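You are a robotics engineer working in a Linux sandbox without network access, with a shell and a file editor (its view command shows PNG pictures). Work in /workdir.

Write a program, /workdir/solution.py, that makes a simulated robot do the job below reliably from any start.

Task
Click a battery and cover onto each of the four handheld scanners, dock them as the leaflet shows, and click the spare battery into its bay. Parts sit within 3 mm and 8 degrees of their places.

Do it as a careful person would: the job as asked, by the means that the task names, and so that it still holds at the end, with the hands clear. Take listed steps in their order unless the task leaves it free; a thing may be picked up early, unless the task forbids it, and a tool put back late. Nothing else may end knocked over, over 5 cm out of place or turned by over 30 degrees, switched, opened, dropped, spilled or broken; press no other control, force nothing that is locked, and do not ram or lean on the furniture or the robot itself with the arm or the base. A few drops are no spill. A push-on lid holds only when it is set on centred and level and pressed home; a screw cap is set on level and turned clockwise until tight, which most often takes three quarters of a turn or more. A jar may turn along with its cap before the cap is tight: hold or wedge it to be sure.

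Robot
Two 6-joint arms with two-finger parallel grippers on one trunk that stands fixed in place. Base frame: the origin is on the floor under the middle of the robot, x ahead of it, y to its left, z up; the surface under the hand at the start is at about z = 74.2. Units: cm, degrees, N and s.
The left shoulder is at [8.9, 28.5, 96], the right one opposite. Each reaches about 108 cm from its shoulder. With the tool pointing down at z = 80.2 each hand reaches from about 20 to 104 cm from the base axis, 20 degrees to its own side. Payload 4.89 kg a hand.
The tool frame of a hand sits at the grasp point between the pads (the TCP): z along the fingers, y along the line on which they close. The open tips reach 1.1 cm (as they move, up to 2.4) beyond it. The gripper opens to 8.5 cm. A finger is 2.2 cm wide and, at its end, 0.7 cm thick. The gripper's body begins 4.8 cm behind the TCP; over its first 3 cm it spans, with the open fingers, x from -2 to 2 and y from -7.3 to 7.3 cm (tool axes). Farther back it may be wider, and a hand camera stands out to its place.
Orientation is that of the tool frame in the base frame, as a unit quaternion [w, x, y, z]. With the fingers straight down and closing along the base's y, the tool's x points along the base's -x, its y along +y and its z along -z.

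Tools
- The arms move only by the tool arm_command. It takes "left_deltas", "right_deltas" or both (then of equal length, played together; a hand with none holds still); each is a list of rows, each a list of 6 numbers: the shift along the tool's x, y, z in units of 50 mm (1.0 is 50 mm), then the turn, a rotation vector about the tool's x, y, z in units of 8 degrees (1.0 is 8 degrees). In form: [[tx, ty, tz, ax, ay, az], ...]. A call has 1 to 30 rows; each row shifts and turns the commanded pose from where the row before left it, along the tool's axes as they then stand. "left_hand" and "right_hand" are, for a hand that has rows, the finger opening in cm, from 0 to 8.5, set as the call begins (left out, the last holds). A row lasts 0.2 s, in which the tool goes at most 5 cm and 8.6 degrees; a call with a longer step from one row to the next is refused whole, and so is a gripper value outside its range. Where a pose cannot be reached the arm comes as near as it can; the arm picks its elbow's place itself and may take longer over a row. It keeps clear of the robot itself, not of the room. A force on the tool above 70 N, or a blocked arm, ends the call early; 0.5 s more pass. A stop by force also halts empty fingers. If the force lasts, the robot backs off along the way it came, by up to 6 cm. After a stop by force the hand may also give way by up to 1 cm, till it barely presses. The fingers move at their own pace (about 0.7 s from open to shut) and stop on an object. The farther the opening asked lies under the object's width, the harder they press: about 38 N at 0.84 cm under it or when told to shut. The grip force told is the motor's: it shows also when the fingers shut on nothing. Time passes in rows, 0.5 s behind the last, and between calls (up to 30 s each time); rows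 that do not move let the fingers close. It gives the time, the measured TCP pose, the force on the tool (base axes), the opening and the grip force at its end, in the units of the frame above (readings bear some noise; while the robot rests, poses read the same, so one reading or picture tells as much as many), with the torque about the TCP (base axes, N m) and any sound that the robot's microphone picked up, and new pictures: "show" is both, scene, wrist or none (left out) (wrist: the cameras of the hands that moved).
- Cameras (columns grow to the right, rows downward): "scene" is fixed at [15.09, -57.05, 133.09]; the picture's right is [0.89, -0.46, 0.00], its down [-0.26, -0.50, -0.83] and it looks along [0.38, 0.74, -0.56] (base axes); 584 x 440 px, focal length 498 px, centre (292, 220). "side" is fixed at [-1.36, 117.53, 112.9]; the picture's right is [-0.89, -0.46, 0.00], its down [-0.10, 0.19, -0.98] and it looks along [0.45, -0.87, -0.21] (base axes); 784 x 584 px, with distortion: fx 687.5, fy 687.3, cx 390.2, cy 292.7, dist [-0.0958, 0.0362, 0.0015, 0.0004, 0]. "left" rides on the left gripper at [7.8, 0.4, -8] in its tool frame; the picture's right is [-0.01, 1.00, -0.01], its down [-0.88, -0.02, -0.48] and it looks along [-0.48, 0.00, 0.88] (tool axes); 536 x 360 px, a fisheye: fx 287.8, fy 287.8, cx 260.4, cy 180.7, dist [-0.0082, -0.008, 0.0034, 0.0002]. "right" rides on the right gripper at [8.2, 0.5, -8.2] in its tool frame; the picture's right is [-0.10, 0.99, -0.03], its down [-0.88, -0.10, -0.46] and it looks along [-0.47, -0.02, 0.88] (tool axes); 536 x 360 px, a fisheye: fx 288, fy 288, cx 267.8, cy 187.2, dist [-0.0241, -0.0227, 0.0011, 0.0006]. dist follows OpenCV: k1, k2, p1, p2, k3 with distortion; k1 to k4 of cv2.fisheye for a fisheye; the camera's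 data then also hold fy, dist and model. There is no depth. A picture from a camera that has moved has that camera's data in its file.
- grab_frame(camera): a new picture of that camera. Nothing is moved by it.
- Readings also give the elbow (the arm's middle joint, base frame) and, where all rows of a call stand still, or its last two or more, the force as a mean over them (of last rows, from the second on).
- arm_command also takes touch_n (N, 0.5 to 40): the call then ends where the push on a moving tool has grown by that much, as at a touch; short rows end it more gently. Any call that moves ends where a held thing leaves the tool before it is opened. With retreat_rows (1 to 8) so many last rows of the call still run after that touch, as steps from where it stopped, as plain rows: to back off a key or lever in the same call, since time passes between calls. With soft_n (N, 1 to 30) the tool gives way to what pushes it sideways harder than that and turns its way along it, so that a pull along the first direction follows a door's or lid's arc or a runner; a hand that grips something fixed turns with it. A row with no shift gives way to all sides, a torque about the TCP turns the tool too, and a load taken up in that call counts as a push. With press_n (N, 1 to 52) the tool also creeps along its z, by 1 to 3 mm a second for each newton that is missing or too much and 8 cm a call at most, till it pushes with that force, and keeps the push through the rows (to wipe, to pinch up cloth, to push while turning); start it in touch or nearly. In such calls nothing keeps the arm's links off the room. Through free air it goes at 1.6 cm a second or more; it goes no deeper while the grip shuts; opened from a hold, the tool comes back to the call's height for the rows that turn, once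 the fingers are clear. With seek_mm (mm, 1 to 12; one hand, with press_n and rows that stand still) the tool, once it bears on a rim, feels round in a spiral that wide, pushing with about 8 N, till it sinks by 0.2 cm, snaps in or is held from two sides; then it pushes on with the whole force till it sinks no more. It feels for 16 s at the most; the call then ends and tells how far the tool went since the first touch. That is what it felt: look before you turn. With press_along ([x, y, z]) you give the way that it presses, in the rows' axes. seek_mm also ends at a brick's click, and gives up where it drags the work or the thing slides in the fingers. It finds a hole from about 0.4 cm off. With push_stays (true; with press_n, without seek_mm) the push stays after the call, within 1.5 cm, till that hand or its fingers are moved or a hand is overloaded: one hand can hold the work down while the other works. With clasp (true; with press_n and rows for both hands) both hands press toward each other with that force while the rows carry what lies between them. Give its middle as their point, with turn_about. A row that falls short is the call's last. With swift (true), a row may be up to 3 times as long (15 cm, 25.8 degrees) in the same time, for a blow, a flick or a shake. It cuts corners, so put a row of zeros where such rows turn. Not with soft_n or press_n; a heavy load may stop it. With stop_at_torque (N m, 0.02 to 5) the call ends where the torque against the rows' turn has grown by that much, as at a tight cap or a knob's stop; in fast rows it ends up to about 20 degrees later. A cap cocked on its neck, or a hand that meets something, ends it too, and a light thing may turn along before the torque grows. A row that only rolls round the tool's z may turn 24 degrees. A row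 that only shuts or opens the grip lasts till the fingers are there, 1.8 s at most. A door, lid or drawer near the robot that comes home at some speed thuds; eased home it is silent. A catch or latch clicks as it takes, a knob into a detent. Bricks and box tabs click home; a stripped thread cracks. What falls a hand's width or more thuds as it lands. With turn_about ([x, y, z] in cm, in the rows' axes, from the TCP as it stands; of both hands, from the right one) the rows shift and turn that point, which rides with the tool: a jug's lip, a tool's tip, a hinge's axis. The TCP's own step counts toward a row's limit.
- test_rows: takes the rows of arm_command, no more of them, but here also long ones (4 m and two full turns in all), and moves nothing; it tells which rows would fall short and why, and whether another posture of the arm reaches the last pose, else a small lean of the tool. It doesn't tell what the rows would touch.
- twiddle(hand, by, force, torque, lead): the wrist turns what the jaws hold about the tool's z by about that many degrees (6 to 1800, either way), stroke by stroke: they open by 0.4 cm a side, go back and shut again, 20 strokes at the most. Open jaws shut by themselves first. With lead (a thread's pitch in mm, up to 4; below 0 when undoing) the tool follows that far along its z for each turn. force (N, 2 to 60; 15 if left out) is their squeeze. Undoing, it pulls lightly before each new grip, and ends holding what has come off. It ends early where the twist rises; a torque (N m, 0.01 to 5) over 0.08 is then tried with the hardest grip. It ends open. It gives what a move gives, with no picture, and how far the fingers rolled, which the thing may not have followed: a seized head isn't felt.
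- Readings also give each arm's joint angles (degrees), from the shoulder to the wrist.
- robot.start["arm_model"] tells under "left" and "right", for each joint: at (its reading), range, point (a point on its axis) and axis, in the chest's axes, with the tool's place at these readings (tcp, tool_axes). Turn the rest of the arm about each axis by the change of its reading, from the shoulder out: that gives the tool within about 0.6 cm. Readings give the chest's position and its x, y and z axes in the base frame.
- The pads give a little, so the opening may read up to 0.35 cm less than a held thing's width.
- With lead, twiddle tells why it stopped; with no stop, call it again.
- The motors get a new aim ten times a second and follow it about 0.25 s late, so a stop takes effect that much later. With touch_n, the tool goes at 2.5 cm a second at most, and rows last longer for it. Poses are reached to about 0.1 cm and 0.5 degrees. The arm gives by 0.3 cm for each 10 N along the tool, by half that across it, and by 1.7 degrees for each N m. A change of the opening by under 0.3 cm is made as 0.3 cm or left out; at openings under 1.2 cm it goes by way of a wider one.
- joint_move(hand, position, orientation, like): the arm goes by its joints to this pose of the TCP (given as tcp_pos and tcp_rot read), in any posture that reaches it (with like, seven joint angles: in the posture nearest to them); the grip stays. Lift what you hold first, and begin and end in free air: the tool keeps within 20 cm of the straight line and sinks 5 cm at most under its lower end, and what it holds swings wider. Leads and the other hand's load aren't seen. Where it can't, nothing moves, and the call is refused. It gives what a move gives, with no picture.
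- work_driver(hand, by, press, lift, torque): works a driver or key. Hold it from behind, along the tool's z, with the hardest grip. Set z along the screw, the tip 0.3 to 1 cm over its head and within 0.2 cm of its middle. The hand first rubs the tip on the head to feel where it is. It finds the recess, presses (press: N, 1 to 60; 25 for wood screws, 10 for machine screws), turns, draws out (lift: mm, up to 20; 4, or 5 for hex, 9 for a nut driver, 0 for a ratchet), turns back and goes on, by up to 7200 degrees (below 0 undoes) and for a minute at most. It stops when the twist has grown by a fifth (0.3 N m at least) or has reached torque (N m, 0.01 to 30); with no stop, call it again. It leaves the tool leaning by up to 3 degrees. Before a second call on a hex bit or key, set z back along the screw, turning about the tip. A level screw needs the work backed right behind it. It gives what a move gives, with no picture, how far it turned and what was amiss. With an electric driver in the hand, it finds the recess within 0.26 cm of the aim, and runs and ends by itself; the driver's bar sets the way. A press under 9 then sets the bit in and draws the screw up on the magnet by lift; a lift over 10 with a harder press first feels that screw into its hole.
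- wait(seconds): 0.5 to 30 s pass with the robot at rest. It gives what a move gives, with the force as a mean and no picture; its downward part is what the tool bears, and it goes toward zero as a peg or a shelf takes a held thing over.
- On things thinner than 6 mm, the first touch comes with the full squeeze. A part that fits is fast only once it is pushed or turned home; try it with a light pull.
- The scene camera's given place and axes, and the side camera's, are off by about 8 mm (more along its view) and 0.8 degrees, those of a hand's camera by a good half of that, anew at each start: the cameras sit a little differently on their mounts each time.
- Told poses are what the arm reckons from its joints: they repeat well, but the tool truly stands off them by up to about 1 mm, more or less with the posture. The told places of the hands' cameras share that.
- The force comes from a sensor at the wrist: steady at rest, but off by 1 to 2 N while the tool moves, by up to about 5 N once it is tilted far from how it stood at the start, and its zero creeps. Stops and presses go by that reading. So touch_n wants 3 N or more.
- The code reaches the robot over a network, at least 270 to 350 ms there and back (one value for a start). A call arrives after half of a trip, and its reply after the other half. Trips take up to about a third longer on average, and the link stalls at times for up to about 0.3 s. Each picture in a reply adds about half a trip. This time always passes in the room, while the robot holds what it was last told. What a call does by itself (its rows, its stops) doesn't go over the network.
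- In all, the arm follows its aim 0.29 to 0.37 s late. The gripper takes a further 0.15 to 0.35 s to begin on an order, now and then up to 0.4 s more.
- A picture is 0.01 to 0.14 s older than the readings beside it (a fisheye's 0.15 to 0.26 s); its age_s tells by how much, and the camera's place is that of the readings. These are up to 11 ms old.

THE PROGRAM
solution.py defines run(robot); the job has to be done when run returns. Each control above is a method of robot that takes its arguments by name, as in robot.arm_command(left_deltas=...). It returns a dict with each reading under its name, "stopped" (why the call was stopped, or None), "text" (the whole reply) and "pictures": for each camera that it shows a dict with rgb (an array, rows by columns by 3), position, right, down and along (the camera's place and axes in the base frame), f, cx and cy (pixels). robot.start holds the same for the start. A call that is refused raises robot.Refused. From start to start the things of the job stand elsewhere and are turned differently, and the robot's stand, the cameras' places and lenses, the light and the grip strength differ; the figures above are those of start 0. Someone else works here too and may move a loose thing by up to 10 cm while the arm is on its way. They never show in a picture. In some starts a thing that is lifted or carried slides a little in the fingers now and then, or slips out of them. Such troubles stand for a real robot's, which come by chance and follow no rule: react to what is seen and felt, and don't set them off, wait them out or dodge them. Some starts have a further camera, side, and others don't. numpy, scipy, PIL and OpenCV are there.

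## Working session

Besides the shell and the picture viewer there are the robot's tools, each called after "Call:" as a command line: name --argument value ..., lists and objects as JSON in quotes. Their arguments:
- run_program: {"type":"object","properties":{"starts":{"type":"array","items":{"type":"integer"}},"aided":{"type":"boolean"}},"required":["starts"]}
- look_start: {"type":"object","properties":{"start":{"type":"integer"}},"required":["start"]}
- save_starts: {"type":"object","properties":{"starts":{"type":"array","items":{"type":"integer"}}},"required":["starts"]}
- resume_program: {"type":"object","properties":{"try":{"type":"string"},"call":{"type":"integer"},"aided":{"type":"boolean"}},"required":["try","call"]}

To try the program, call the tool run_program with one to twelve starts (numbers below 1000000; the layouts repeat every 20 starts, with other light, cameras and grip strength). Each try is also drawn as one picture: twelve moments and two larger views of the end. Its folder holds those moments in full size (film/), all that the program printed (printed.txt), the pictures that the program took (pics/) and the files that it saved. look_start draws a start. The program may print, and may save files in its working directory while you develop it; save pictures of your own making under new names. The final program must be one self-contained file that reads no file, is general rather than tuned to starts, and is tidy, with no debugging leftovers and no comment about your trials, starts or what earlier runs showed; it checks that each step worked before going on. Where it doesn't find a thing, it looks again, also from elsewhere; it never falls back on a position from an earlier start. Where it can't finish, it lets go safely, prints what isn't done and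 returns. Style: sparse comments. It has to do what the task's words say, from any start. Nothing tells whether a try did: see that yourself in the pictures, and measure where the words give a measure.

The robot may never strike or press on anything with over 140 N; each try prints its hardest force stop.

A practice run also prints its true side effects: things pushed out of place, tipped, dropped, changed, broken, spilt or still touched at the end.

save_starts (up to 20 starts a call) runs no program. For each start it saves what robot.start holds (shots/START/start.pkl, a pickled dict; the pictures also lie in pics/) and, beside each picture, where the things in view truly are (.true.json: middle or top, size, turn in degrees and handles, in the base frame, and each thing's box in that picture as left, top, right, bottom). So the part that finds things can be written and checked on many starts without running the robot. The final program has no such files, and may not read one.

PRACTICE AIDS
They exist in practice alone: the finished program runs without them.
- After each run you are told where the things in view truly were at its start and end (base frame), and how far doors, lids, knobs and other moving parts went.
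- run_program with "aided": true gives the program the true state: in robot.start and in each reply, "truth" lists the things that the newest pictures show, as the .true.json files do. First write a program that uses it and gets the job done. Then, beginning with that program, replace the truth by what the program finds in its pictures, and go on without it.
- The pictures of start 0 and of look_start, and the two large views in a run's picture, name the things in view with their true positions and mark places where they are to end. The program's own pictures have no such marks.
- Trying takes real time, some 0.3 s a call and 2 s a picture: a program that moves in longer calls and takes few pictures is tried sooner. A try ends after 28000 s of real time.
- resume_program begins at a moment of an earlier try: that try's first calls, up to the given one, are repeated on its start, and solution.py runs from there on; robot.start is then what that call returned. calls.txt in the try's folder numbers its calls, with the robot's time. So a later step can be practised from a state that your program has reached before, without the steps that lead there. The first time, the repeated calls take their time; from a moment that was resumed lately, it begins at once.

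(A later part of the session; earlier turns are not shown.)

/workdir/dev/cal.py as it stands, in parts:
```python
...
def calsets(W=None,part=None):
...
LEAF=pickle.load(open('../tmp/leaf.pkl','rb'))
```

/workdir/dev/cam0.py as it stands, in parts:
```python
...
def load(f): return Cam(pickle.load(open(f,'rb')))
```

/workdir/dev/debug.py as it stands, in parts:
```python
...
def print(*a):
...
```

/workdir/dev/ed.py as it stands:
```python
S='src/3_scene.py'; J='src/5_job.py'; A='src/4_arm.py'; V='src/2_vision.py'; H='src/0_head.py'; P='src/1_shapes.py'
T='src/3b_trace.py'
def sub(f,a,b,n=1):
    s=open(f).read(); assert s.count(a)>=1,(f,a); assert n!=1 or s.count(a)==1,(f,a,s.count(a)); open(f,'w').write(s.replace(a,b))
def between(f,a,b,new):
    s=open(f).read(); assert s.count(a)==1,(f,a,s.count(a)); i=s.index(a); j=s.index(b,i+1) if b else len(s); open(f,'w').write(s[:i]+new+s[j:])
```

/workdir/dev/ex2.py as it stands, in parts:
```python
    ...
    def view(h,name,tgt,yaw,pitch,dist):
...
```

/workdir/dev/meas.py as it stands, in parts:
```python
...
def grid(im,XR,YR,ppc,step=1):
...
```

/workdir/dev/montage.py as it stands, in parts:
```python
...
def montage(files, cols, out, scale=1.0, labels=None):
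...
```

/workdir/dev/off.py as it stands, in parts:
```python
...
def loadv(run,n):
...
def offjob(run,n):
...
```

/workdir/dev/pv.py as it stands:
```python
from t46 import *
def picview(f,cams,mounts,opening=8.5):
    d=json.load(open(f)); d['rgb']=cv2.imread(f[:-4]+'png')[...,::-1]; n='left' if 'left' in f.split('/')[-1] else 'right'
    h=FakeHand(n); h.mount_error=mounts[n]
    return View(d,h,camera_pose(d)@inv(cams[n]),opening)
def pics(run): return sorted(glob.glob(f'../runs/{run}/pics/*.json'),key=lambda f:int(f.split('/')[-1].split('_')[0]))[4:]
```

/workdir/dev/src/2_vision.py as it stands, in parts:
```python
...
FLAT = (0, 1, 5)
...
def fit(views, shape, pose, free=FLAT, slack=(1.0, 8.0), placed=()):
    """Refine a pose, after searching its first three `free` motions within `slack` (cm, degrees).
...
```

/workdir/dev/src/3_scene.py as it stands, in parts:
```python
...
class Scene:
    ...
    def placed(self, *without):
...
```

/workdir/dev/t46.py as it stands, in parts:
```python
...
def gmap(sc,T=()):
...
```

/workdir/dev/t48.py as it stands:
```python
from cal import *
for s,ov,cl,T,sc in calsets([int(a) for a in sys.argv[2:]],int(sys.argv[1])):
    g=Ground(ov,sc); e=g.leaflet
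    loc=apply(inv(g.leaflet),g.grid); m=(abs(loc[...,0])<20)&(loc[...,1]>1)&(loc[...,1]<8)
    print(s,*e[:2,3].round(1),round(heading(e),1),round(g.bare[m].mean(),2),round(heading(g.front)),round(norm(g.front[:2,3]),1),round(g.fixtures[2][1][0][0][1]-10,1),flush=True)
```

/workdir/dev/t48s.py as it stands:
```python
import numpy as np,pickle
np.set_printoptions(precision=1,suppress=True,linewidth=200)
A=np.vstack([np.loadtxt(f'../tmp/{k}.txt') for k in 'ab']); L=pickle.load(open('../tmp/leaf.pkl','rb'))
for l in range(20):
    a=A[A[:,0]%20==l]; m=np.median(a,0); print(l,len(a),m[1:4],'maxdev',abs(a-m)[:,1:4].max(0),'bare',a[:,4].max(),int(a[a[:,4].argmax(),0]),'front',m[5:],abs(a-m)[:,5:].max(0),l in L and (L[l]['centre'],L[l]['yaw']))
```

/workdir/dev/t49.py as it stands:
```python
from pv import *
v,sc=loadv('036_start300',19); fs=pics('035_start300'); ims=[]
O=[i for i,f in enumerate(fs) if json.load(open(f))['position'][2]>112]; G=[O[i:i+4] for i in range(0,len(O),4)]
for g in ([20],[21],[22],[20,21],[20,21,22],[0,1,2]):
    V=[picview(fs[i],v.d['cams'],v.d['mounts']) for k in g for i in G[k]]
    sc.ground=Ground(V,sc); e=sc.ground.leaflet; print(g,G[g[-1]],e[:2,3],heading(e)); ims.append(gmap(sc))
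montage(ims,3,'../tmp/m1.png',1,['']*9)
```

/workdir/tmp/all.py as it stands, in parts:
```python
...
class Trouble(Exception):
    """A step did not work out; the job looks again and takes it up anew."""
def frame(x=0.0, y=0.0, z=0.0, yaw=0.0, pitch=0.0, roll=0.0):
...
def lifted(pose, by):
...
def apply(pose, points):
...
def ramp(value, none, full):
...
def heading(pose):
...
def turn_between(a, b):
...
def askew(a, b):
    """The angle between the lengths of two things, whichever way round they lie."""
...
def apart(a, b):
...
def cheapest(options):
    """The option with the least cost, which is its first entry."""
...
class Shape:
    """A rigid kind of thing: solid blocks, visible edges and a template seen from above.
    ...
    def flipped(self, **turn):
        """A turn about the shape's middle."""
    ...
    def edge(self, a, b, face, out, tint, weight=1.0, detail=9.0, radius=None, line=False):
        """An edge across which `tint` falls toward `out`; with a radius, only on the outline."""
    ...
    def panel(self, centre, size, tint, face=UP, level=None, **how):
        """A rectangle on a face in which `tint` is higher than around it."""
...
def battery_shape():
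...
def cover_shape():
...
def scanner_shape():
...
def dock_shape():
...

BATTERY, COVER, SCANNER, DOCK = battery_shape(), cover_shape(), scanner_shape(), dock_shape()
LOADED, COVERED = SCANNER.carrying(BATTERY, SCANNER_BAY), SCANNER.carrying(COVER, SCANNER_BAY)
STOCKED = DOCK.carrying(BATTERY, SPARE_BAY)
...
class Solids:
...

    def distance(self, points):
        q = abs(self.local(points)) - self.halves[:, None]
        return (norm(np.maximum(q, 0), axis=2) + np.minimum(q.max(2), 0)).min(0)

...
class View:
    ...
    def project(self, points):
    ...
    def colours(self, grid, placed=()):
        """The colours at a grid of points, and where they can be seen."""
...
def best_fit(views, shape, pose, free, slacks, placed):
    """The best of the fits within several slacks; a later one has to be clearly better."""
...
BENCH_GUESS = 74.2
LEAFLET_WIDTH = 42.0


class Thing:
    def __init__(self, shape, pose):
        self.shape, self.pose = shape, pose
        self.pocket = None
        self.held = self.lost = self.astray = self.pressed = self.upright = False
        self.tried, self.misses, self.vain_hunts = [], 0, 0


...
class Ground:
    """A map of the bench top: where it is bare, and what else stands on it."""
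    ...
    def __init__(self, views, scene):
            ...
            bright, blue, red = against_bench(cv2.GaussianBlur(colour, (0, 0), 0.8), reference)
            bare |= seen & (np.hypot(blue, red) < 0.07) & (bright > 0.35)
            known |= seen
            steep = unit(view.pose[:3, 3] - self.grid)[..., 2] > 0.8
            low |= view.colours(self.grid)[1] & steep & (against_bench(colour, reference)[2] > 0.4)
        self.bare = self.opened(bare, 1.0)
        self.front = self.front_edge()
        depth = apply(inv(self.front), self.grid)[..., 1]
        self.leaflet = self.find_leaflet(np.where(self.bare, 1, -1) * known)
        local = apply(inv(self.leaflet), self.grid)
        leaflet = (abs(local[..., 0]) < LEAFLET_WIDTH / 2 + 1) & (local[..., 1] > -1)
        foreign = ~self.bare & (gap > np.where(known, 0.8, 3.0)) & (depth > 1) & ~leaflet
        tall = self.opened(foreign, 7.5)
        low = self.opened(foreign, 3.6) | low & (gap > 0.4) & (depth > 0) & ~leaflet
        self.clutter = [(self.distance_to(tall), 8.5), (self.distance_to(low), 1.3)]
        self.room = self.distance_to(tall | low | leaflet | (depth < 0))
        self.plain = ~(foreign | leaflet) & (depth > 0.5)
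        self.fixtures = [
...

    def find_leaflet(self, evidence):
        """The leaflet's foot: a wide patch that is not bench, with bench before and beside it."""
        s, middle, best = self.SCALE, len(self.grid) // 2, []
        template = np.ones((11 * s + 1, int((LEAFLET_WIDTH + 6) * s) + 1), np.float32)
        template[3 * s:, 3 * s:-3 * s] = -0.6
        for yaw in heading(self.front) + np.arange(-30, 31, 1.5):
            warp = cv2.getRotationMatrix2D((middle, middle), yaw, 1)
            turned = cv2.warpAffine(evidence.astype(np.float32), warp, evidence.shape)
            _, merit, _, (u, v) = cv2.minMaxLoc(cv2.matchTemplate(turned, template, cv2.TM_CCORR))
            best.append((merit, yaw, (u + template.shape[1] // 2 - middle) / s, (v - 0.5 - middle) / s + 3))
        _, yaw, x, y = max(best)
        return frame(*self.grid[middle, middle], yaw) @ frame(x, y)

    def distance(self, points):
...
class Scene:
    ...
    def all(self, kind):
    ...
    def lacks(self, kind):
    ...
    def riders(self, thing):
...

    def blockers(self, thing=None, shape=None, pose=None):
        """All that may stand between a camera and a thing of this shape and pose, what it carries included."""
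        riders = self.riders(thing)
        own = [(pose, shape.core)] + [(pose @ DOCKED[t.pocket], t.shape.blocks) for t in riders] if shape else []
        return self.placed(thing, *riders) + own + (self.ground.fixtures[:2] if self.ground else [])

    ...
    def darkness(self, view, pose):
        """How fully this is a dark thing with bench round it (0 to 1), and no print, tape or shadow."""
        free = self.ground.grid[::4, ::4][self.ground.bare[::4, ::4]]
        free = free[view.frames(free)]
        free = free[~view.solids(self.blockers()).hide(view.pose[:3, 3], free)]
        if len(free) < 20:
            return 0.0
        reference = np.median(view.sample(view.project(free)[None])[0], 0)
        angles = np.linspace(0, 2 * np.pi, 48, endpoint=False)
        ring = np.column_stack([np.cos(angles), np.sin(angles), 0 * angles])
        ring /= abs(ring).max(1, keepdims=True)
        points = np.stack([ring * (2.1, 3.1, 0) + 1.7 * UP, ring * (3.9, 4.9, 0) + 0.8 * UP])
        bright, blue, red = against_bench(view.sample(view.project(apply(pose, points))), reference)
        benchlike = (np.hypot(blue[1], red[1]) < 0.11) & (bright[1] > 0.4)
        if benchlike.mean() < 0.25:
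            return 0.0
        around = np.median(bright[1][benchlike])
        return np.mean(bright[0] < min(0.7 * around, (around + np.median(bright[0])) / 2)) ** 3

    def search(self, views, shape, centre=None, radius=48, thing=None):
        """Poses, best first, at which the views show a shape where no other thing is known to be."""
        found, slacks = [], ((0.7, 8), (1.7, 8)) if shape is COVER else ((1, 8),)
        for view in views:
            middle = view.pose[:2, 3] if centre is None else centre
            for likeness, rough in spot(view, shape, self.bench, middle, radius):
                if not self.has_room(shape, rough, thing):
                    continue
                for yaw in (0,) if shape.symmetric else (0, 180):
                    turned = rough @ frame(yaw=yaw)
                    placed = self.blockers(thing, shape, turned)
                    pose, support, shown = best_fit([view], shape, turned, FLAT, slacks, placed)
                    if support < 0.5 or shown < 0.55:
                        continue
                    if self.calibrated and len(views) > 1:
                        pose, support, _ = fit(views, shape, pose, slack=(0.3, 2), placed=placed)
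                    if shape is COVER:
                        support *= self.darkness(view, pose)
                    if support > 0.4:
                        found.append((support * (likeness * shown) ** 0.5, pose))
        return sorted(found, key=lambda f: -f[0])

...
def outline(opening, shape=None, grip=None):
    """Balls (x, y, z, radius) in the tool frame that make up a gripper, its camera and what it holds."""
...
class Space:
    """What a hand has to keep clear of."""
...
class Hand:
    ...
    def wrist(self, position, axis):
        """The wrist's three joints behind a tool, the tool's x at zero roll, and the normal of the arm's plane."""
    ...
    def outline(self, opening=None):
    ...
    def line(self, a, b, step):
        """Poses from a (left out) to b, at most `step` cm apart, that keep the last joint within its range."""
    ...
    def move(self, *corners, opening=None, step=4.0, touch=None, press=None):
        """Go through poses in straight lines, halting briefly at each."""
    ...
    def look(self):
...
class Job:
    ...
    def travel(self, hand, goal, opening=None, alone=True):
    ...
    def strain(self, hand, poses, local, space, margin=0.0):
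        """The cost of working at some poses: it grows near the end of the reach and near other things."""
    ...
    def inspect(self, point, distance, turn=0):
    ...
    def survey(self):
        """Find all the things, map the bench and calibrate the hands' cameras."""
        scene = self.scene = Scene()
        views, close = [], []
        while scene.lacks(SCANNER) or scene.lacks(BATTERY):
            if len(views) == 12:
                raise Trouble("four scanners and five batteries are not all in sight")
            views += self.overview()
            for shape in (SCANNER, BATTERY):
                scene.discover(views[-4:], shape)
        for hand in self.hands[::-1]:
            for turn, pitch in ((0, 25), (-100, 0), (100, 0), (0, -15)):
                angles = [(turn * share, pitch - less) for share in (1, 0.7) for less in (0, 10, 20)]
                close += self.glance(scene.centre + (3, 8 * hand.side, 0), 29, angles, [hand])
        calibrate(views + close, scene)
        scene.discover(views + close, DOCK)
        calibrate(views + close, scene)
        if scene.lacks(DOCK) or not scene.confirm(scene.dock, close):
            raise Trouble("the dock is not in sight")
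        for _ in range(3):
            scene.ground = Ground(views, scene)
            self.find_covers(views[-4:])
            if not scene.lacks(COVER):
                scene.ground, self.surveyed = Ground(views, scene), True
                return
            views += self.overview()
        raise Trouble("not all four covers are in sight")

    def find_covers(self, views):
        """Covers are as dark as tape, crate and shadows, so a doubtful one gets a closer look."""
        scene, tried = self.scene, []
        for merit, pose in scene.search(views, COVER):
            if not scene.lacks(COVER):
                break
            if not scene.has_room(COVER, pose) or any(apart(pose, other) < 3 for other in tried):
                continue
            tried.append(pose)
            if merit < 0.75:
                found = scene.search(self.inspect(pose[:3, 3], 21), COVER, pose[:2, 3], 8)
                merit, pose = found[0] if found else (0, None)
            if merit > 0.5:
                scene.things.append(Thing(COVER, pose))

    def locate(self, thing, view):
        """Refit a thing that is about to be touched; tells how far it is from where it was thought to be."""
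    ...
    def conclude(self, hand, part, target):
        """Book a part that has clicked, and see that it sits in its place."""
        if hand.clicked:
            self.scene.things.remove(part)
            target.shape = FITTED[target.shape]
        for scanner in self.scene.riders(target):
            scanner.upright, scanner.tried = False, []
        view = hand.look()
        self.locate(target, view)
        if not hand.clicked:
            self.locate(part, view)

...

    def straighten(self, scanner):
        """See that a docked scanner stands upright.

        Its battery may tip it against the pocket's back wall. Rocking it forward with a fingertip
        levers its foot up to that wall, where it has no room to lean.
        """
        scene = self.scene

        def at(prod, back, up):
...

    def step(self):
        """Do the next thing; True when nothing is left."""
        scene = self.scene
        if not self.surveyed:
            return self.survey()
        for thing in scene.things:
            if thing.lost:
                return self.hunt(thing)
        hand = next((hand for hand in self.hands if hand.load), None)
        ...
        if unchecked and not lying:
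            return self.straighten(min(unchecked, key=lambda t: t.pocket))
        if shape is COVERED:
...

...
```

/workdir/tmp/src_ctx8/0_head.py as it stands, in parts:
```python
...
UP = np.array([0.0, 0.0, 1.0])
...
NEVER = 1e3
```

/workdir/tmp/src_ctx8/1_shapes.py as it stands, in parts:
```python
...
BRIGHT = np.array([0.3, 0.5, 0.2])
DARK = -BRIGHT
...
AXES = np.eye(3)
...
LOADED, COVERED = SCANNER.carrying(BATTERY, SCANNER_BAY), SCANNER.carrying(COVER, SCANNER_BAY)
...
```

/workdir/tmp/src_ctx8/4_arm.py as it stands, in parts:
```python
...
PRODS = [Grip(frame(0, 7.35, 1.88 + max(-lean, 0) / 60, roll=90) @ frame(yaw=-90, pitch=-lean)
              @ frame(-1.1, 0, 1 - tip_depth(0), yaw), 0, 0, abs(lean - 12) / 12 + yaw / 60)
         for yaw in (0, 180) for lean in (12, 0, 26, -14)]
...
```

View /workdir/tmp/m1.png

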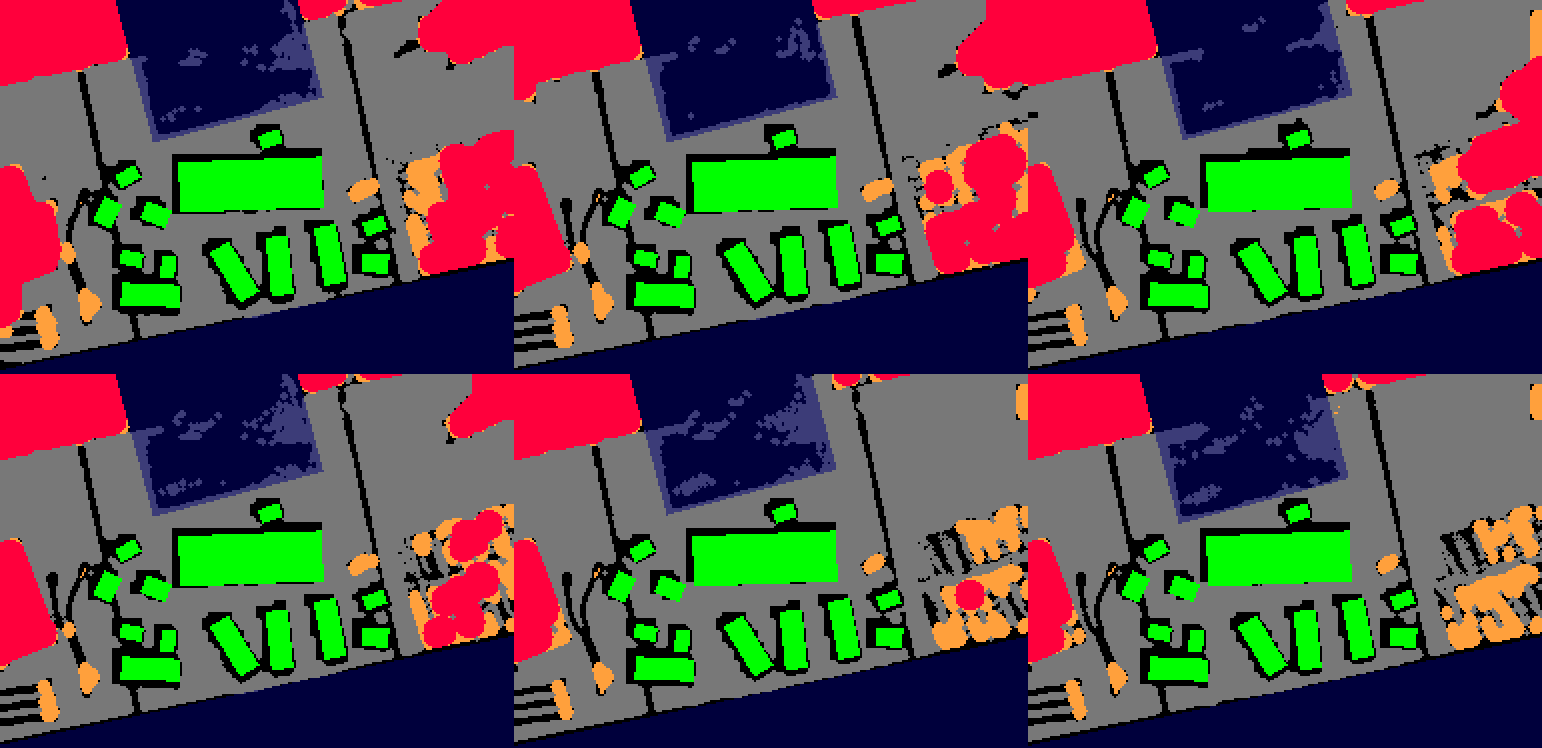

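```bash
cd /workdir/dev && export OMP_NUM_THREADS=1 && cat > t50.py <<'E'
from cal import *
ims=[];lab=[]
for s,ov,cl,T,sc in calsets([300,209,214,201,207,218]):
    t=LEAF[s%20]; F=frame(*t['centre'][:2],sc.bench,t['yaw'])@frame(0,-9.65,0)@frame(roll=-30)
    x,z=np.meshgrid(np.arange(-24,24,.1),np.arange(33,-3,-.1)); G=apply(F,np.dstack([x,0*x,z]))
    v=max(ov+cl,key=lambda v:v.colours(G[::10,::10])[1].mean()*np.linalg.norm(np.diff(v.project(G[[0,-1],240]),axis=0))**.5)
    c,seen=v.colours(G); im=np.clip(c[...,::-1]*200/np.percentile(c,85),0,255).astype(np.uint8).copy()
    for k in range(-20,21,5): cv2.line(im,(240+10*k,352),(240+10*k,360),(0,0,255),1)
    for k in range(0,31,5): cv2.line(im,(0,330-10*k),(8,330-10*k),(0,0,255),1)
    ims.append(im); lab.append(str(s))
montage(ims,3,'../tmp/m1.png',1,lab)
E
python3 t50.py
```

```text
(no output)
```

View /workdir/tmp/m1.png

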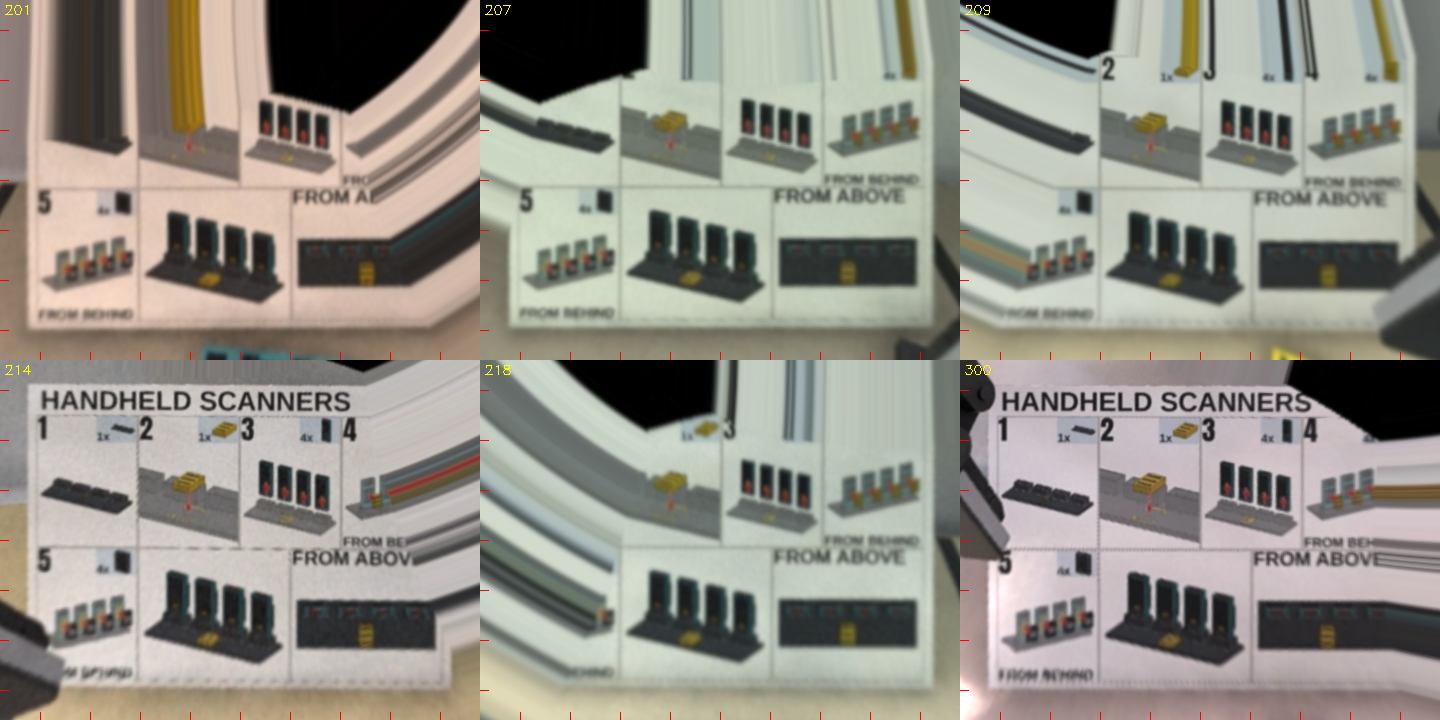

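```bash
cd /workdir/dev && export OMP_NUM_THREADS=1 && python3 - <<'E'
from ed import *
sub(P,'''BATTERY, COVER, SCANNER, DOCK = battery_shape(), cover_shape(), scanner_shape(), dock_shape()
''','''def leaflet_shape():
    """The pictures and rules printed on the leaflet, which leans back from its frame at the middle of its foot."""
    shape = Shape("leaflet", (42.0, 19.3, 26.5), BRIGHT, symmetric=False)
    shape.panel((12.75, 6.65, 0), (13.9, 4.7), DARK)
    for k in range(4):
        shape.panel((2.8 * k - 6.1, 8.9 - 0.7 * k, 0), (2.1, 5.8), DARK, weight=0.5)
        shape.panel((1.9 * k + 2.7, 21.1 - 0.5 * k, 0), (1.4, 3.8), DARK, weight=0.5)
    for a, b in (((-20, 14.2), (20, 14.2)), ((-10.1, 1), (-10.1, 14)), ((5.1, 1), (5.1, 14))):
        shape.edge((*a, 0), (*b, 0), UP, AXES[int(a[1] == b[1])], 2 * DARK, line=True)
    shape.marks = [[*apply(frame(roll=60), np.reshape(m[:12], (4, 3))).ravel(), *m[12:]] for m in shape.marks]
    return shape


BATTERY, COVER, SCANNER, DOCK, LEAFLET = battery_shape(), cover_shape(), scanner_shape(), dock_shape(), leaflet_shape()
''')
sub(S,'LEAFLET_WIDTH = 42.0\n','')
sub(S,'LEAFLET_WIDTH','LEAFLET.size[0]',0)
sub(S,'''        self.leaflet = self.find_leaflet(np.where(self.bare, 1, -1) * known)
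''','''        rough = self.find_leaflet(np.where(self.bare, 1, -1) * known)
        fine, support, _ = best_fit(views, LEAFLET, rough, FLAT, ((2, 4), (5, 7)), placed)
        self.leaflet = fine if support > 0.45 else rough
        self.support=support
''')
sub(J,'''            scene.ground = Ground(views, scene)
            self.find_covers(views[-4:])
            if not scene.lacks(COVER):
                scene.ground, self.surveyed = Ground(views, scene), True
''','''            scene.ground = Ground(views[-4:], scene)
            self.find_covers(views[-4:])
            if not scene.lacks(COVER):
                scene.ground, self.surveyed = Ground(views[-4:], scene), True
''')
E
sed -i 's/round(g.bare\[m\].mean(),2)/round(-g.support,2)/' t48.py; sed -i 's/print(g,G\[g\[-1\]\]/print(g,sc.ground.support/' t49.py; python3 t49.py
(timeout 540 python3 t48.py 0 > ../tmp/a.txt 2>&1 & timeout 540 python3 t48.py 1 > ../tmp/b.txt 2>&1; wait); python3 t48s.py | sed 's/front.*(/(/'
```

```text
[20] 0.7888888888888889 [82.33 11.88] -76.2370216658283
[21] 0.7269461077844311 [82.31 11.87] -75.97897769064463
[22] 0.6794055201698513 [82.31 11.84] -75.67498068476684
[20, 21] 0.7638356164383562 [82.33 11.88] -76.16797906526612
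[20, 21, 22] 0.7439024390243902 [82.33 11.87] -76.12655798644704
[0, 1, 2] 0.7250535331905782 [79.79 12.74] -77.66231498990489
0 6 [ 79.9  12.7 -77.7] maxdev [0.1 0.1 0.4] bare -0.7 100 ([89.4, 14.7, 87.4], -78.0)
1 7 [  94.3  -10.3 -103.6] maxdev [0.2 0.1 0.4] bare -0.63 101 ([103.6, -12.7, 87.4], -104.0)
2 6 [ 92.9  22.  -80.2] maxdev [0.2 0.1 0.2] bare -0.69 222 ([102.5, 23.7, 87.8], -81.0)
3 5 [ 89.5  23.4 -77. ] maxdev [0.1 0.1 0.3] bare -0.68 263 ([99.0, 25.5, 86.8], -78.0)
4 5 [  89.3  -13.1 -102.4] maxdev [0.1 0.1 0.4] bare -0.68 104 ([98.8, -15.3, 87.9], -103.0)
5 7 [  90.2  -37.9 -100.7] maxdev [0.1 0.2 0.2] bare -0.69 105 ([99.7, -39.7, 86.9], -101.0)
6 5 [ 80.1  -0.7 -90.1] maxdev [0.1 0.1 0.1] bare -0.7 226 ([89.8, -0.8, 86.4], -90.0)
7 6 [ 97.1  -2.8 -82.3] maxdev [0.1 0.  0.3] bare -0.65 107 ([106.6, -1.5, 87.3], -83.0)
8 6 [ 90.   28.7 -79.5] maxdev [0.1 0.1 0.5] bare -0.67 208 ([99.5, 30.4, 88.0], -80.0)
9 6 [ 86.2  11.3 -79.8] maxdev [0.  0.1 0.2] bare -0.69 249 ([95.8, 13.0, 86.6], -80.0)
10 5 [ 97.4 -12.7 -87.5] maxdev [0.1 0.1 0.3] bare -0.67 250 ([106.9, -12.3, 87.6], -88.0)
11 5 [ 84.6  21.  -83.5] maxdev [0.1 0.1 0.2] bare -0.65 111 ([94.2, 22.1, 88.1], -84.0)
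12 4 [ 95.6   7.5 -74.7] maxdev [0.2 0.1 0.2] bare -0.69 212 ([105.0, 10.1, 87.1], -75.0)
13 5 [ 85.6  21.1 -80.7] maxdev [0.2 0.1 0.4] bare -0.73 113 ([95.1, 22.6, 86.5], -81.0)
14 3 [  81.2   -2.4 -103.2] maxdev [0.1 0.1 0. ] bare -0.63 114 ([90.6, -4.7, 86.8], -103.0)
15 3 [ 89.1  14.6 -80.6] maxdev [0.1 0.1 0.1] bare -0.66 115 ([98.6, 16.3, 87.3], -81.0)
16 5 [ 80.9  25.2 -75.5] maxdev [0.  0.1 0.1] bare -0.67 116 ([90.4, 27.6, 87.0], -76.0)
17 3 [ 94.7  16.7 -84.3] maxdev [0.1 0.1 0.4] bare -0.7 217 ([104.2, 17.7, 87.0], -85.0)
18 4 [ 90.   11.6 -73.8] maxdev [0.  0.  0.2] bare -0.73 258 ([99.2, 14.3, 88.1], -74.0)
19 3 [ 80.7  26.8 -75.9] maxdev [0.2 0.1 0.1] bare -0.67 219 ([90.2, 29.2, 87.3], -76.0)
```

```bash
cd /workdir/dev && export OMP_NUM_THREADS=1 && sed -i '/self.support=support/d' src/3_scene.py && cat > t51.py <<'E'
from pv import *
j,h,v=offjob('036_start300',19); sc=j.scene; fs=pics('035_start300')
O=[i for i,f in enumerate(fs) if json.load(open(f))['position'][2]>112]; G=[O[i:i+4] for i in range(0,len(O),4)]
PV=lambda i:picview(fs[i],v.d['cams'],v.d['mounts'])
p=frame(79.9,12.7,sc.bench,-77.7)
for k,g in enumerate(G):
    q,s,_=best_fit([PV(i) for i in g],LEAFLET,p,FLAT,((2,4),(5,7)),sc.placed())
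    if apart(p,q)>.4:
        print(k,q[:2,3],round(heading(q),1),round(s,2))
        for i in range(G[k-1][-1]+1,g[0]):
            w=PV(i); t=inv(p)@w.tool; h=j.hands[w.hand.name=='right']; print('   ',i,w.hand.name,'tcp(leaf frame)',t[:3,3],'axis',t[:3,2],'x',t[:3,0],'wrist',apply(inv(p),h.wrist(w.tool[:3,3],w.tool[:3,2])[0][2]))
    p=q
E
python3 t51.py
```

```text
7 [82.31 11.82] -75.5 0.69
    65 right tcp(leaf frame) [ 73.84 -15.1   11.02] axis [-0.16 -0.2  -0.97] x [-0.61 -0.75  0.26] wrist [ 77.78 -10.28  34.41]
    66 right tcp(leaf frame) [ 51.56 -16.46  10.98] axis [-0.1  -0.23 -0.97] x [-0.38 -0.89  0.26] wrist [ 54.04 -10.79  34.37]
    67 left tcp(leaf frame) [ 8.98  5.17 11.5 ] axis [-0.  0. -1.] x [-0.42 -0.91 -0.  ] wrist [ 9.03  5.12 35.7 ]
    68 right tcp(leaf frame) [ 42.73 -24.99  10.9 ] axis [-0.07 -0.25 -0.97] x [-0.27 -0.93  0.26] wrist [ 44.53 -18.97  34.27]
    69 right tcp(leaf frame) [ 52.4  -21.96  11.04] axis [-0.11 -0.24 -0.97] x [-0.41 -0.88  0.26] wrist [ 54.97 -16.22  34.4 ]
    70 right tcp(leaf frame) [ 74.34 -19.19  10.87] axis [-0.17 -0.2  -0.96] x [-0.63 -0.73  0.26] wrist [ 78.55 -14.42  34.22]
23 [84.38 10.94] -73.1 0.74
```

```bash
cd /workdir/dev && ls ../runs/038_start300/pics | tail; python3 -c "
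import cv2,glob,numpy as np
a=[cv2.imread(sorted(glob.glob('../runs/038_start300/pics/*_%s.png'%k))[-1]) for k in ('scene','left')]
cv2.imwrite('../tmp/m1.png',np.hstack([a[0],cv2.copyMakeBorder(a[1],0,a[0].shape[0]-a[1].shape[0],0,0,0)]))"
```

```text
566_scene.json
566_scene.png
567_left.json
567_left.png
```

View /workdir/tmp/m1.png

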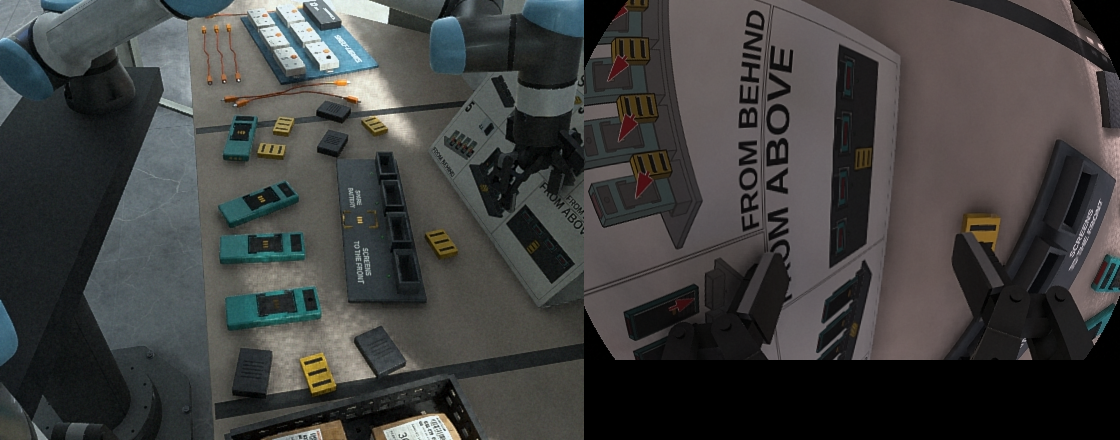

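```bash
cd /workdir/dev && export OMP_NUM_THREADS=1 && cat > t49.py <<'E'
from pv import *
v,sc=loadv('036_start300',19); fs=pics('035_start300'); ims=[]
O=[i for i,f in enumerate(fs) if json.load(open(f))['position'][2]>112]; G=[O[i:i+4] for i in range(0,len(O),4)]
_m=cv2.matchTemplate; R=[]
def mt(a,b,c):
    r=_m(a,b,c); R.append(r); return r
cv2.matchTemplate=mt
for g in ([4],[5],[6],[4,5],[4,5,6],[20,21,22]):
    V=[picview(fs[i],v.d['cams'],v.d['mounts']) for k in g for i in G[k]]; R.clear()
    sc.ground=Ground(V,sc); e=sc.ground.leaflet; r=np.max(R,0); pk=sorted([(int(r[a,b]),int(a),int(b)) for a,b in np.argwhere(r==cv2.dilate(r,np.ones((15,15))))],reverse=True)
    print(g,e[:2,3],round(heading(e)),heading(sc.ground.front),pk[:4]); ims.append(gmap(sc))
montage(ims,3,'../tmp/m1.png',1,['']*9)
E
python3 t49.py
```

```text
[4] [79.81 12.73] -77 -78.0 [(1392, 160, 78), (1161, 203, 9), (929, 203, 160), (742, 193, 56)]
[5] [109.96 -21.54] -78 -78.0 [(1323, 203, 156), (1217, 160, 77), (1217, 160, 76), (1217, 160, 75)]
[6] [79.81 12.73] -78 -78.0 [(1404, 160, 78), (1135, 203, 158), (944, 203, 21), (691, 26, 145)]
[4, 5] [110.45 -21.43] -78 -78.0 [(1375, 204, 156), (1166, 203, 8), (1147, 161, 79), (1147, 161, 78)]
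[4, 5, 6] [110.45 -21.43] -78 -78.0 [(1326, 204, 156), (1177, 203, 9), (1061, 161, 79), (1061, 161, 78)]
[20, 21, 22] [82.33 11.87] -76 -78.0 [(1224, 165, 82), (1224, 165, 81), (1162, 205, 12), (1132, 206, 160)]
```

```bash
cd /workdir/dev && export OMP_NUM_THREADS=1 && python3 - <<'E'
from ed import *
sub(S,'''        rough = self.find_leaflet(np.where(self.bare, 1, -1) * known)
        fine, support, _ = best_fit(views, LEAFLET, rough, FLAT, ((2, 4), (5, 7)), placed)
        self.leaflet = fine if support > 0.45 else rough
''','''        self.leaflet = self.find_leaflet(views, placed, np.where(self.bare, 1, -1) * known)
''')
between(S,'''    def find_leaflet(self, evidence):''','''    def distance(self, points):''','''    def find_leaflet(self, views, placed, evidence):
        """The leaflet's foot: a wide patch with bench before and beside it, over which its print shows."""
        s, middle, roughs, tried = self.SCALE, len(self.grid) // 2, [], []
        template = np.ones((11 * s + 1, int((LEAFLET.size[0] + 6) * s) + 1), np.float32)
        template[3 * s:, 3 * s:-3 * s] = -0.6
        for yaw in heading(self.front) + np.arange(-30, 31, 1.5):
            warp = cv2.getRotationMatrix2D((middle, middle), yaw, 1)
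            turned = cv2.warpAffine(evidence.astype(np.float32), warp, evidence.shape)
            match = cv2.matchTemplate(turned, template, cv2.TM_CCORR)
            for v, u in np.argwhere((match > 300) & (match == cv2.dilate(match, np.ones((15, 15))))):
                x, y = (u + template.shape[1] // 2 - middle) / s, (v - 0.5 - middle) / s + 3
                roughs.append((match[v, u], frame(*self.grid[middle, middle], yaw) @ frame(x, y)))
        for _, rough in sorted(roughs, key=lambda r: -r[0]):
            if len(tried) < 20 and all(apart(rough, other) > 4 or askew(rough, other) > 8 for other in tried):
                tried.append(rough)
                pose, support, shown = best_fit(views, LEAFLET, rough, FLAT, ((2, 4), (5, 7)), placed)
                if support > 0.48 and shown > 0.5:
                    return pose
        raise Trouble("the leaflet is not in sight")

''')
sub(S,'''        around = np.median(bright[1][benchlike])
        return np.mean(bright[0] < min(0.7 * around, (around + np.median(bright[0])) / 2)) ** 3
''','''        around = np.percentile(bright[1][benchlike], 60)
        inner = bright[0] * (1 - 0.3 * ramp(blue[0], 0.08, 0.16))
        return np.mean(inner < min(0.7 * around, (around + np.median(bright[0])) / 2)) ** 3
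''')
E
cat > t49.py <<'E'
from pv import *
import off
v,sc=loadv('036_start300',19); fs=pics('035_start300'); ims=[]
O=[i for i,f in enumerate(fs) if json.load(open(f))['position'][2]>112]; G=[O[i:i+4] for i in range(0,len(O),4)]
_b=off.best_fit; R=[]
def bf(*a):
    r=_b(*a); R.append(round(float(r[1]),2)); return r
off.best_fit=bf
for g in ([0],[1],[2],[4],[5],[4,5,6]):
    V=[picview(fs[i],v.d['cams'],v.d['mounts']) for k in g for i in G[k]]; R.clear(); t0=time.time()
    sc.ground=Ground(V,sc); e=sc.ground.leaflet
    print(g,e[:2,3],round(heading(e)),R,round(time.time()-t0,1)); print('    ',[(round(float(m),2),*p[:2,3].round(1).tolist()) for m,p in sc.search(V[-4:],COVER)[:3]])
E
python3 t49.py; python3 t38.py 2>&1 | tail -12
```

```text
[0] [79.8  12.75] -78 [0.74] 0.6
     [(0.62, 64.5, -18.2), (0.58, 64.5, -18.2), (0.53, 64.5, -18.2)]
[1] [79.81 12.69] -77 [0.65] 0.5
     [(0.67, 64.5, -18.2), (0.64, 64.5, -18.2), (0.59, 64.5, -18.2)]
[2] [79.79 12.77] -78 [0.74] 0.6
     [(0.55, 64.5, -18.2), (0.52, 64.5, -18.2), (0.52, 64.5, -18.2)]
[4] [79.81 12.73] -77 [0.65] 0.5
     [(0.67, 64.5, -18.2), (0.64, 64.5, -18.2), (0.63, 64.5, -18.2)]
[5] [79.78 12.77] -78 [0.16, 0.74] 0.6
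     [(0.57, 64.5, -18.2), (0.54, 64.5, -18.2), (0.52, 64.5, -18.2)]
[4, 5, 6] [79.79 12.75] -78 [0.07, 0.03, 0.71] 1.4
     [(0.61, 64.5, -18.2), (0.6, 64.5, -18.2), (0.54, 64.5, -18.2)]
[0.64 0.66 0.66 0.67 0.67 0.69 0.69 0.7  0.7  0.7  0.7  0.7  0.7  0.7  0.7  0.7  0.7  0.71 0.71 0.71 0.71 0.71 0.71 0.72 0.72] 61
[0 0 0 0 0 0 0 0] 25
Traceback (most recent call last):
  File "/workdir/dev/t38.py", line 23, in <module>
    montage(ims[:12],4,'../tmp/m1.png',1,lab)
    ~~~~~~~^^^^^^^^^^^^^^^^^^^^^^^^^^^^^^^^^^
  File "/workdir/dev/montage.py", line 5, in montage
    h=max(i.shape[0] for i in ims); w=max(i.shape[1] for i in ims)
ValueError: max() iterable argument is empty
```

```bash
cd /workdir/dev && export OMP_NUM_THREADS=1 && sed -i 's/^montage(ims\[:12\]/ims and montage(ims[:12]/' t38.py && cat > t52.py <<'E'
from pv import *
v,sc=loadv('036_start300',19); fs=pics('035_start300'); ov=[picview(f,v.d['cams'],v.d['mounts']) for f in fs[:4]]; sc.ground=Ground(ov,sc)
_d=Scene.darkness; Scene.darkness=lambda *a:1.0; out=[]
for f in fs[:330]:
    if json.load(open(f))['position'][2]>96.5: continue
    w=picview(f,v.d['cams'],v.d['mounts']); d=w.tool[:3,:3]@(-np.sin(np.radians(22)),0,np.cos(np.radians(22))); c=apply(w.tool,(8,0,-8))+21*d
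    C=sc.search([w],COVER,c[:2],8)
    out.append((round(float(C[0][0]),2),*C[0][1][:2,3].round().tolist(),round(float(_d(sc,w,C[0][1])),2)) if C else (0,))
print(len(out),sorted(out,reverse=True)[:14])
E
python3 t52.py & (sed 's/^ims=\[\];lab/Scene.darkness=lambda *a:1.0\nims=[];lab/' t38.py > t38b.py; python3 t38b.py 2>&1 | tail -2); wait
```

```text
114 [(0.73, 64.0, -18.0, 0.22), (0.72, 64.0, -18.0, 0.36), (0.72, 64.0, -18.0, 0.3), (0.7, 65.0, -18.0, 0.32), (0.69, 65.0, -18.0, 0.3), (0.68, 65.0, -18.0, 0.22), (0.67, 65.0, -18.0, 0.27), (0.67, 64.0, -18.0, 0.36), (0,), (0,), (0,), (0,), (0,), (0,)]
[0.64 0.66 0.66 0.67 0.67 0.69 0.69 0.7  0.7  0.7  0.7  0.7  0.7  0.7  0.7  0.7  0.7  0.71 0.71 0.71 0.71 0.71 0.71 0.72 0.72] 61
[0 0 0 0 0 0 0 0] 25
```

```bash
cd /workdir/dev && export OMP_NUM_THREADS=1 && python3 - <<'E'
from ed import *
sub(S,'''                    if shape is COVER:
                        support *= self.darkness(view, pose)
                    if support > 0.4:
                        found.append((support * (likeness * shown) ** 0.5, pose))
''','''                    merit = support * (likeness * shown) ** 0.5
                    if shape is COVER:  # from near by its ribs tell it, also where sunlight makes it pale
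                        merit *= max(self.darkness(view, pose), 0.85 if apart(view.pose, pose) < 25 else 0.4)
                    if support > 0.4:
                        found.append((merit, pose))
''')
sub(J,'''            if not scene.lacks(COVER):
                break
''','''            if not scene.lacks(COVER) or len(tried) == 12:
                break
''')
sub(J,'''self.inspect(pose[:3, 3], 21), COVER''','''self.inspect(pose[:3, 3], 21, (-80, 0, 80)[self.rounds % 3]), COVER''')
sub(J,'''                found = scene.search(self.inspect(pose[:3, 3], 21, (-80, 0, 80)[self.rounds % 3]), COVER, pose[:2, 3], 8)
''','''                close = self.inspect(pose[:3, 3], 21, (-80, 0, 80)[self.rounds % 3])
                found = scene.search(close, COVER, pose[:2, 3], 8)
''')
E
cat > t53.py <<'E'
from pv import *
# pictures around "missed": consecutive close pictures of unaided runs
for s in (301,302,307):
    fs=pics(f'035_start{s}'); P=[(f.split('/')[-1][:-5],np.round(json.load(open(f))['position']).astype(int).tolist()) for f in fs]
    C=[l.split() for l in open(f'../runs/035_start{s}/calls.txt')]; g=[int(c[0]) for c in C if c[-1]=='grab_frame']
    print(s,' '.join(f"{i}:{p[0][4]}{p[1][0]},{p[1][1]},{p[1][2]}(#{g[i]})" for i,p in list(enumerate(P))[12:32]))
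E
python3 t53.py
```

```text
301 12:r46,-34,95(#30) 13:l66,13,90(#33) 14:l54,10,106(#40) 15:l63,18,90(#42) 16:l51,1,90(#48) 17:l51,1,90(#56) 18:r73,-32,91(#59) 19:r50,-19,91(#65) 20:r50,-19,91(#73) 21:l86,21,90(#76) 22:l50,-10,90(#82) 23:l50,-11,90(#90) 24:l92,31,85(#92) 25:l77,-7,85(#98) 26:l77,-8,85(#107) 27:r62,-26,91(#110) 28:r50,-19,90(#116) 29:r50,-19,90(#123) 30:r47,-27,91(#125) 31:r65,-15,91(#132)
302 12:l54,43,91(#29) 13:l49,28,90(#35) 14:l49,28,90(#43) 15:l47,40,91(#45) 16:l67,18,90(#51) 17:l67,17,90(#59) 18:l66,57,91(#61) 19:l52,21,90(#67) 20:l52,21,90(#75) 21:r78,-9,91(#78) 22:r62,9,91(#84) 23:r62,9,91(#92) 24:r62,-2,91(#94) 25:r53,4,90(#100) 26:r53,4,90(#108) 27:l73,45,90(#111) 28:l49,28,90(#117) 29:l49,28,90(#123) 30:l80,26,90(#125) 31:l62,16,90(#131)
307 12:r62,-33,91(#30) 13:r56,-26,106(#37) 14:l60,38,90(#40) 15:l53,19,90(#46) 16:l53,19,90(#55) 17:r60,-26,91(#58) 18:r56,-18,90(#64) 19:r56,-18,90(#73) 20:l69,29,90(#76) 21:l54,4,90(#82) 22:l54,4,90(#91) 23:l92,24,90(#93) 24:l55,-7,90(#99) 25:l55,-7,90(#110) 26:r70,-33,90(#113) 27:r56,-18,90(#119) 28:r56,-18,90(#128) 29:l86,29,90(#131) 30:l53,19,90(#137) 31:l53,19,90(#147)
```

```bash
cd /workdir/dev && export OMP_NUM_THREADS=1 && python3 - <<'E'
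from ed import *
between(J,'''    def straighten(self, scanner):''','''    def step(self):''','''    def prodding(self, scanner, face):
        """The cost, the hand and the tool's poses (by clearance and height) to prod a face of a docked scanner."""
        def at(prod, off, up):
            return scanner.pose @ face @ frame(0, up, off) @ prod.tool

        space = Space(self.scene, scanner)
        return cheapest((prod.cost + 0.02 * apart(scanner.pose, hand.pose)
                         + self.strain(hand, [at(prod, 1.7, 2.5), at(prod, -1.5, 0)], outline(0), space),
                         hand, functools.partial(at, prod)) for hand in self.hands for prod in PRODS)

    def straighten(self, scanner):
        """See that a docked scanner stands upright.

        Its battery may tip it against the pocket's back wall. Rocking it forward with a fingertip
        levers its foot up to that wall, where it has no room to lean.
        """
        scene = self.scene
        cost, hand, at = self.prodding(scanner, frame())
        if cost < NEVER:
            self.travel(hand, at(-2, 2.5), 0.0)
        view = hand.look() if cost < NEVER else self.inspect(scanner.pose[:3, 3], 28)[0]
        self.locate(scene.dock, view)
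        seat = scanner.pose
        pose, support, _ = fit([view], COVERED, seat, (2, 3, 0, 1, 5), (0.7, 6), scene.blockers(scanner, COVERED, seat))
        if support < 0.5:
            scanner.pocket, scanner.lost, scanner.astray = None, True, True
            raise Trouble("a scanner is not in its pocket")
        lean = turn_between(seat, pose)[0]
        if lean < -1:
            cost, hand, at = self.prodding(scanner, COVERED.flipped(pitch=180))
        if abs(lean) < 1 or len(scanner.tried) > 3 or cost >= NEVER:
            scanner.upright = True
            scanner.checks += 1
            return
        scanner.tried.append(at(0, 0))
        scene.jolt(scene.dock)
        self.travel(hand, at(1.7, 2.5), 0.0)
        if not hand.move(at(1.7, 0), touch=5):
            hand.move(at(-1.5 if lean > 0 else 0, 0), step=0.2 if lean > 0 else 0.05, touch=4)
            hand.move(at(0.5, 0), step=0.1)
        hand.move(lifted(hand.pose, 2.5))

''')
sub(J,'''        for scanner in self.scene.riders(target):
            scanner.upright, scanner.tried = False, []
''','''        self.scene.jolt(target)
        for scanner in self.scene.riders(target):
            scanner.tried = []
''')
sub(J,'key=lambda t: t.pocket))','key=lambda t: (t.checks, t.pocket)))')
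sub(S,'''        self.tried, self.misses, self.vain_hunts = [], 0, 0
''','''        self.misses = self.vain_hunts = self.checks = 0
        self.tried = []
''')
sub(S,'''    def blockers(self, thing=None''','''    def jolt(self, thing):
        for scanner in self.riders(thing):
            scanner.upright = False

    def blockers(self, thing=None''')
E
python3 - <<'E'
from pv import *
ims=[cv2.imread(pics(f'035_start{s}')[i][:-4]+'png') for s,I in ((307,(2,12,13)),(301,(1,13,14))) for i in I]
montage(ims,3,'../tmp/m1.png',1,['']*6)
E
cat res.py; grep -n "straighten" ../runs/036_start301/log.txt | sed -n 8p
```

```text
from off import *
import base64,zlib,os
# res.py RUN n [extra.py] : build a solution.py that goes on from look n of a run
run,n=sys.argv[1],int(sys.argv[2]); d=pickle.load(open(f'../runs/{run}/v{n:03d}.pkl','rb'))
S=dict(things=d['things'],grip=d['grip'],hand=d['hand'],call=d['call'],n=n,ground=pickle.load(open(f'../runs/{run}/ground.pkl','rb')),cam={},mount={},loads=d.get('loads'))
if 'cams' in d: S['cam'],S['mount']=d['cams'],d['mounts']
else:
  for f in sorted(glob.glob(f'../runs/{run}/v*.pkl')):
    p=pickle.load(open(f,'rb')); S['cam'][p['hand']]=inv(p['tcp'])@camera_pose(p); S['mount'][p['hand']]=p['mount']
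blob=base64.b85encode(zlib.compress(pickle.dumps(S),9)).decode()
out=src+open('debug.py').read()+f'''
import base64,zlib
_R=pickle.loads(zlib.decompress(base64.b85decode({blob!r})))
def _resume(self, r):
    _S['job']=self; r.calls=_R['call']; _S['n']=_R['n']
    st=r.start=dict(r.wait(seconds=0.5)); st['pictures']={{h:dict(position=[0,0,0],right=[1,0,0],down=[0,1,0],along=[0,0,1]) for h in _R['cam']}}
    st['arm_model']={ {h:dict(point=[list(map(float,m['point'][0]))]) for h,m in pickle.load(open('../shots/0/start.pkl','rb'))['arm_model'].items() if h in ('left','right')} }
    _init(self, r); sc=self.scene; self.surveyed=True
    sc.ground=Ground.__new__(Ground); sc.ground.__dict__.update(_R['ground']); sc.bench,sc.calibrated=sc.ground.z,True
    for h in self.hands: h.camera,h.mount_error=_R['cam'][h.name],_R['mount'][h.name]
    for nm,pose,held,lost,pocket in _R['things']:
        t=Thing(globals()[nm],pose); t.lost,t.pocket=lost,pocket; sc.things.append(t)
        if held:
            h=self.hands[_R['hand']=='right']; w=float(abs(_R['grip'][:3,1])@t.shape.size); w=min(t.shape.size,key=lambda s:abs(s-h.opening))
            h.hold(t,Grip(_R['grip'],w,1.8))
    self.middle=sc.dock.pose[1,3]
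Job.__init__=_resume
'''+(open(sys.argv[3]).read() if len(sys.argv)>3 else '')
open('../solution.py','w').write(out); print('call',d['call'],len(out))
141:[769s #289] straighten COVERED(76.7,-20.8,78)
```

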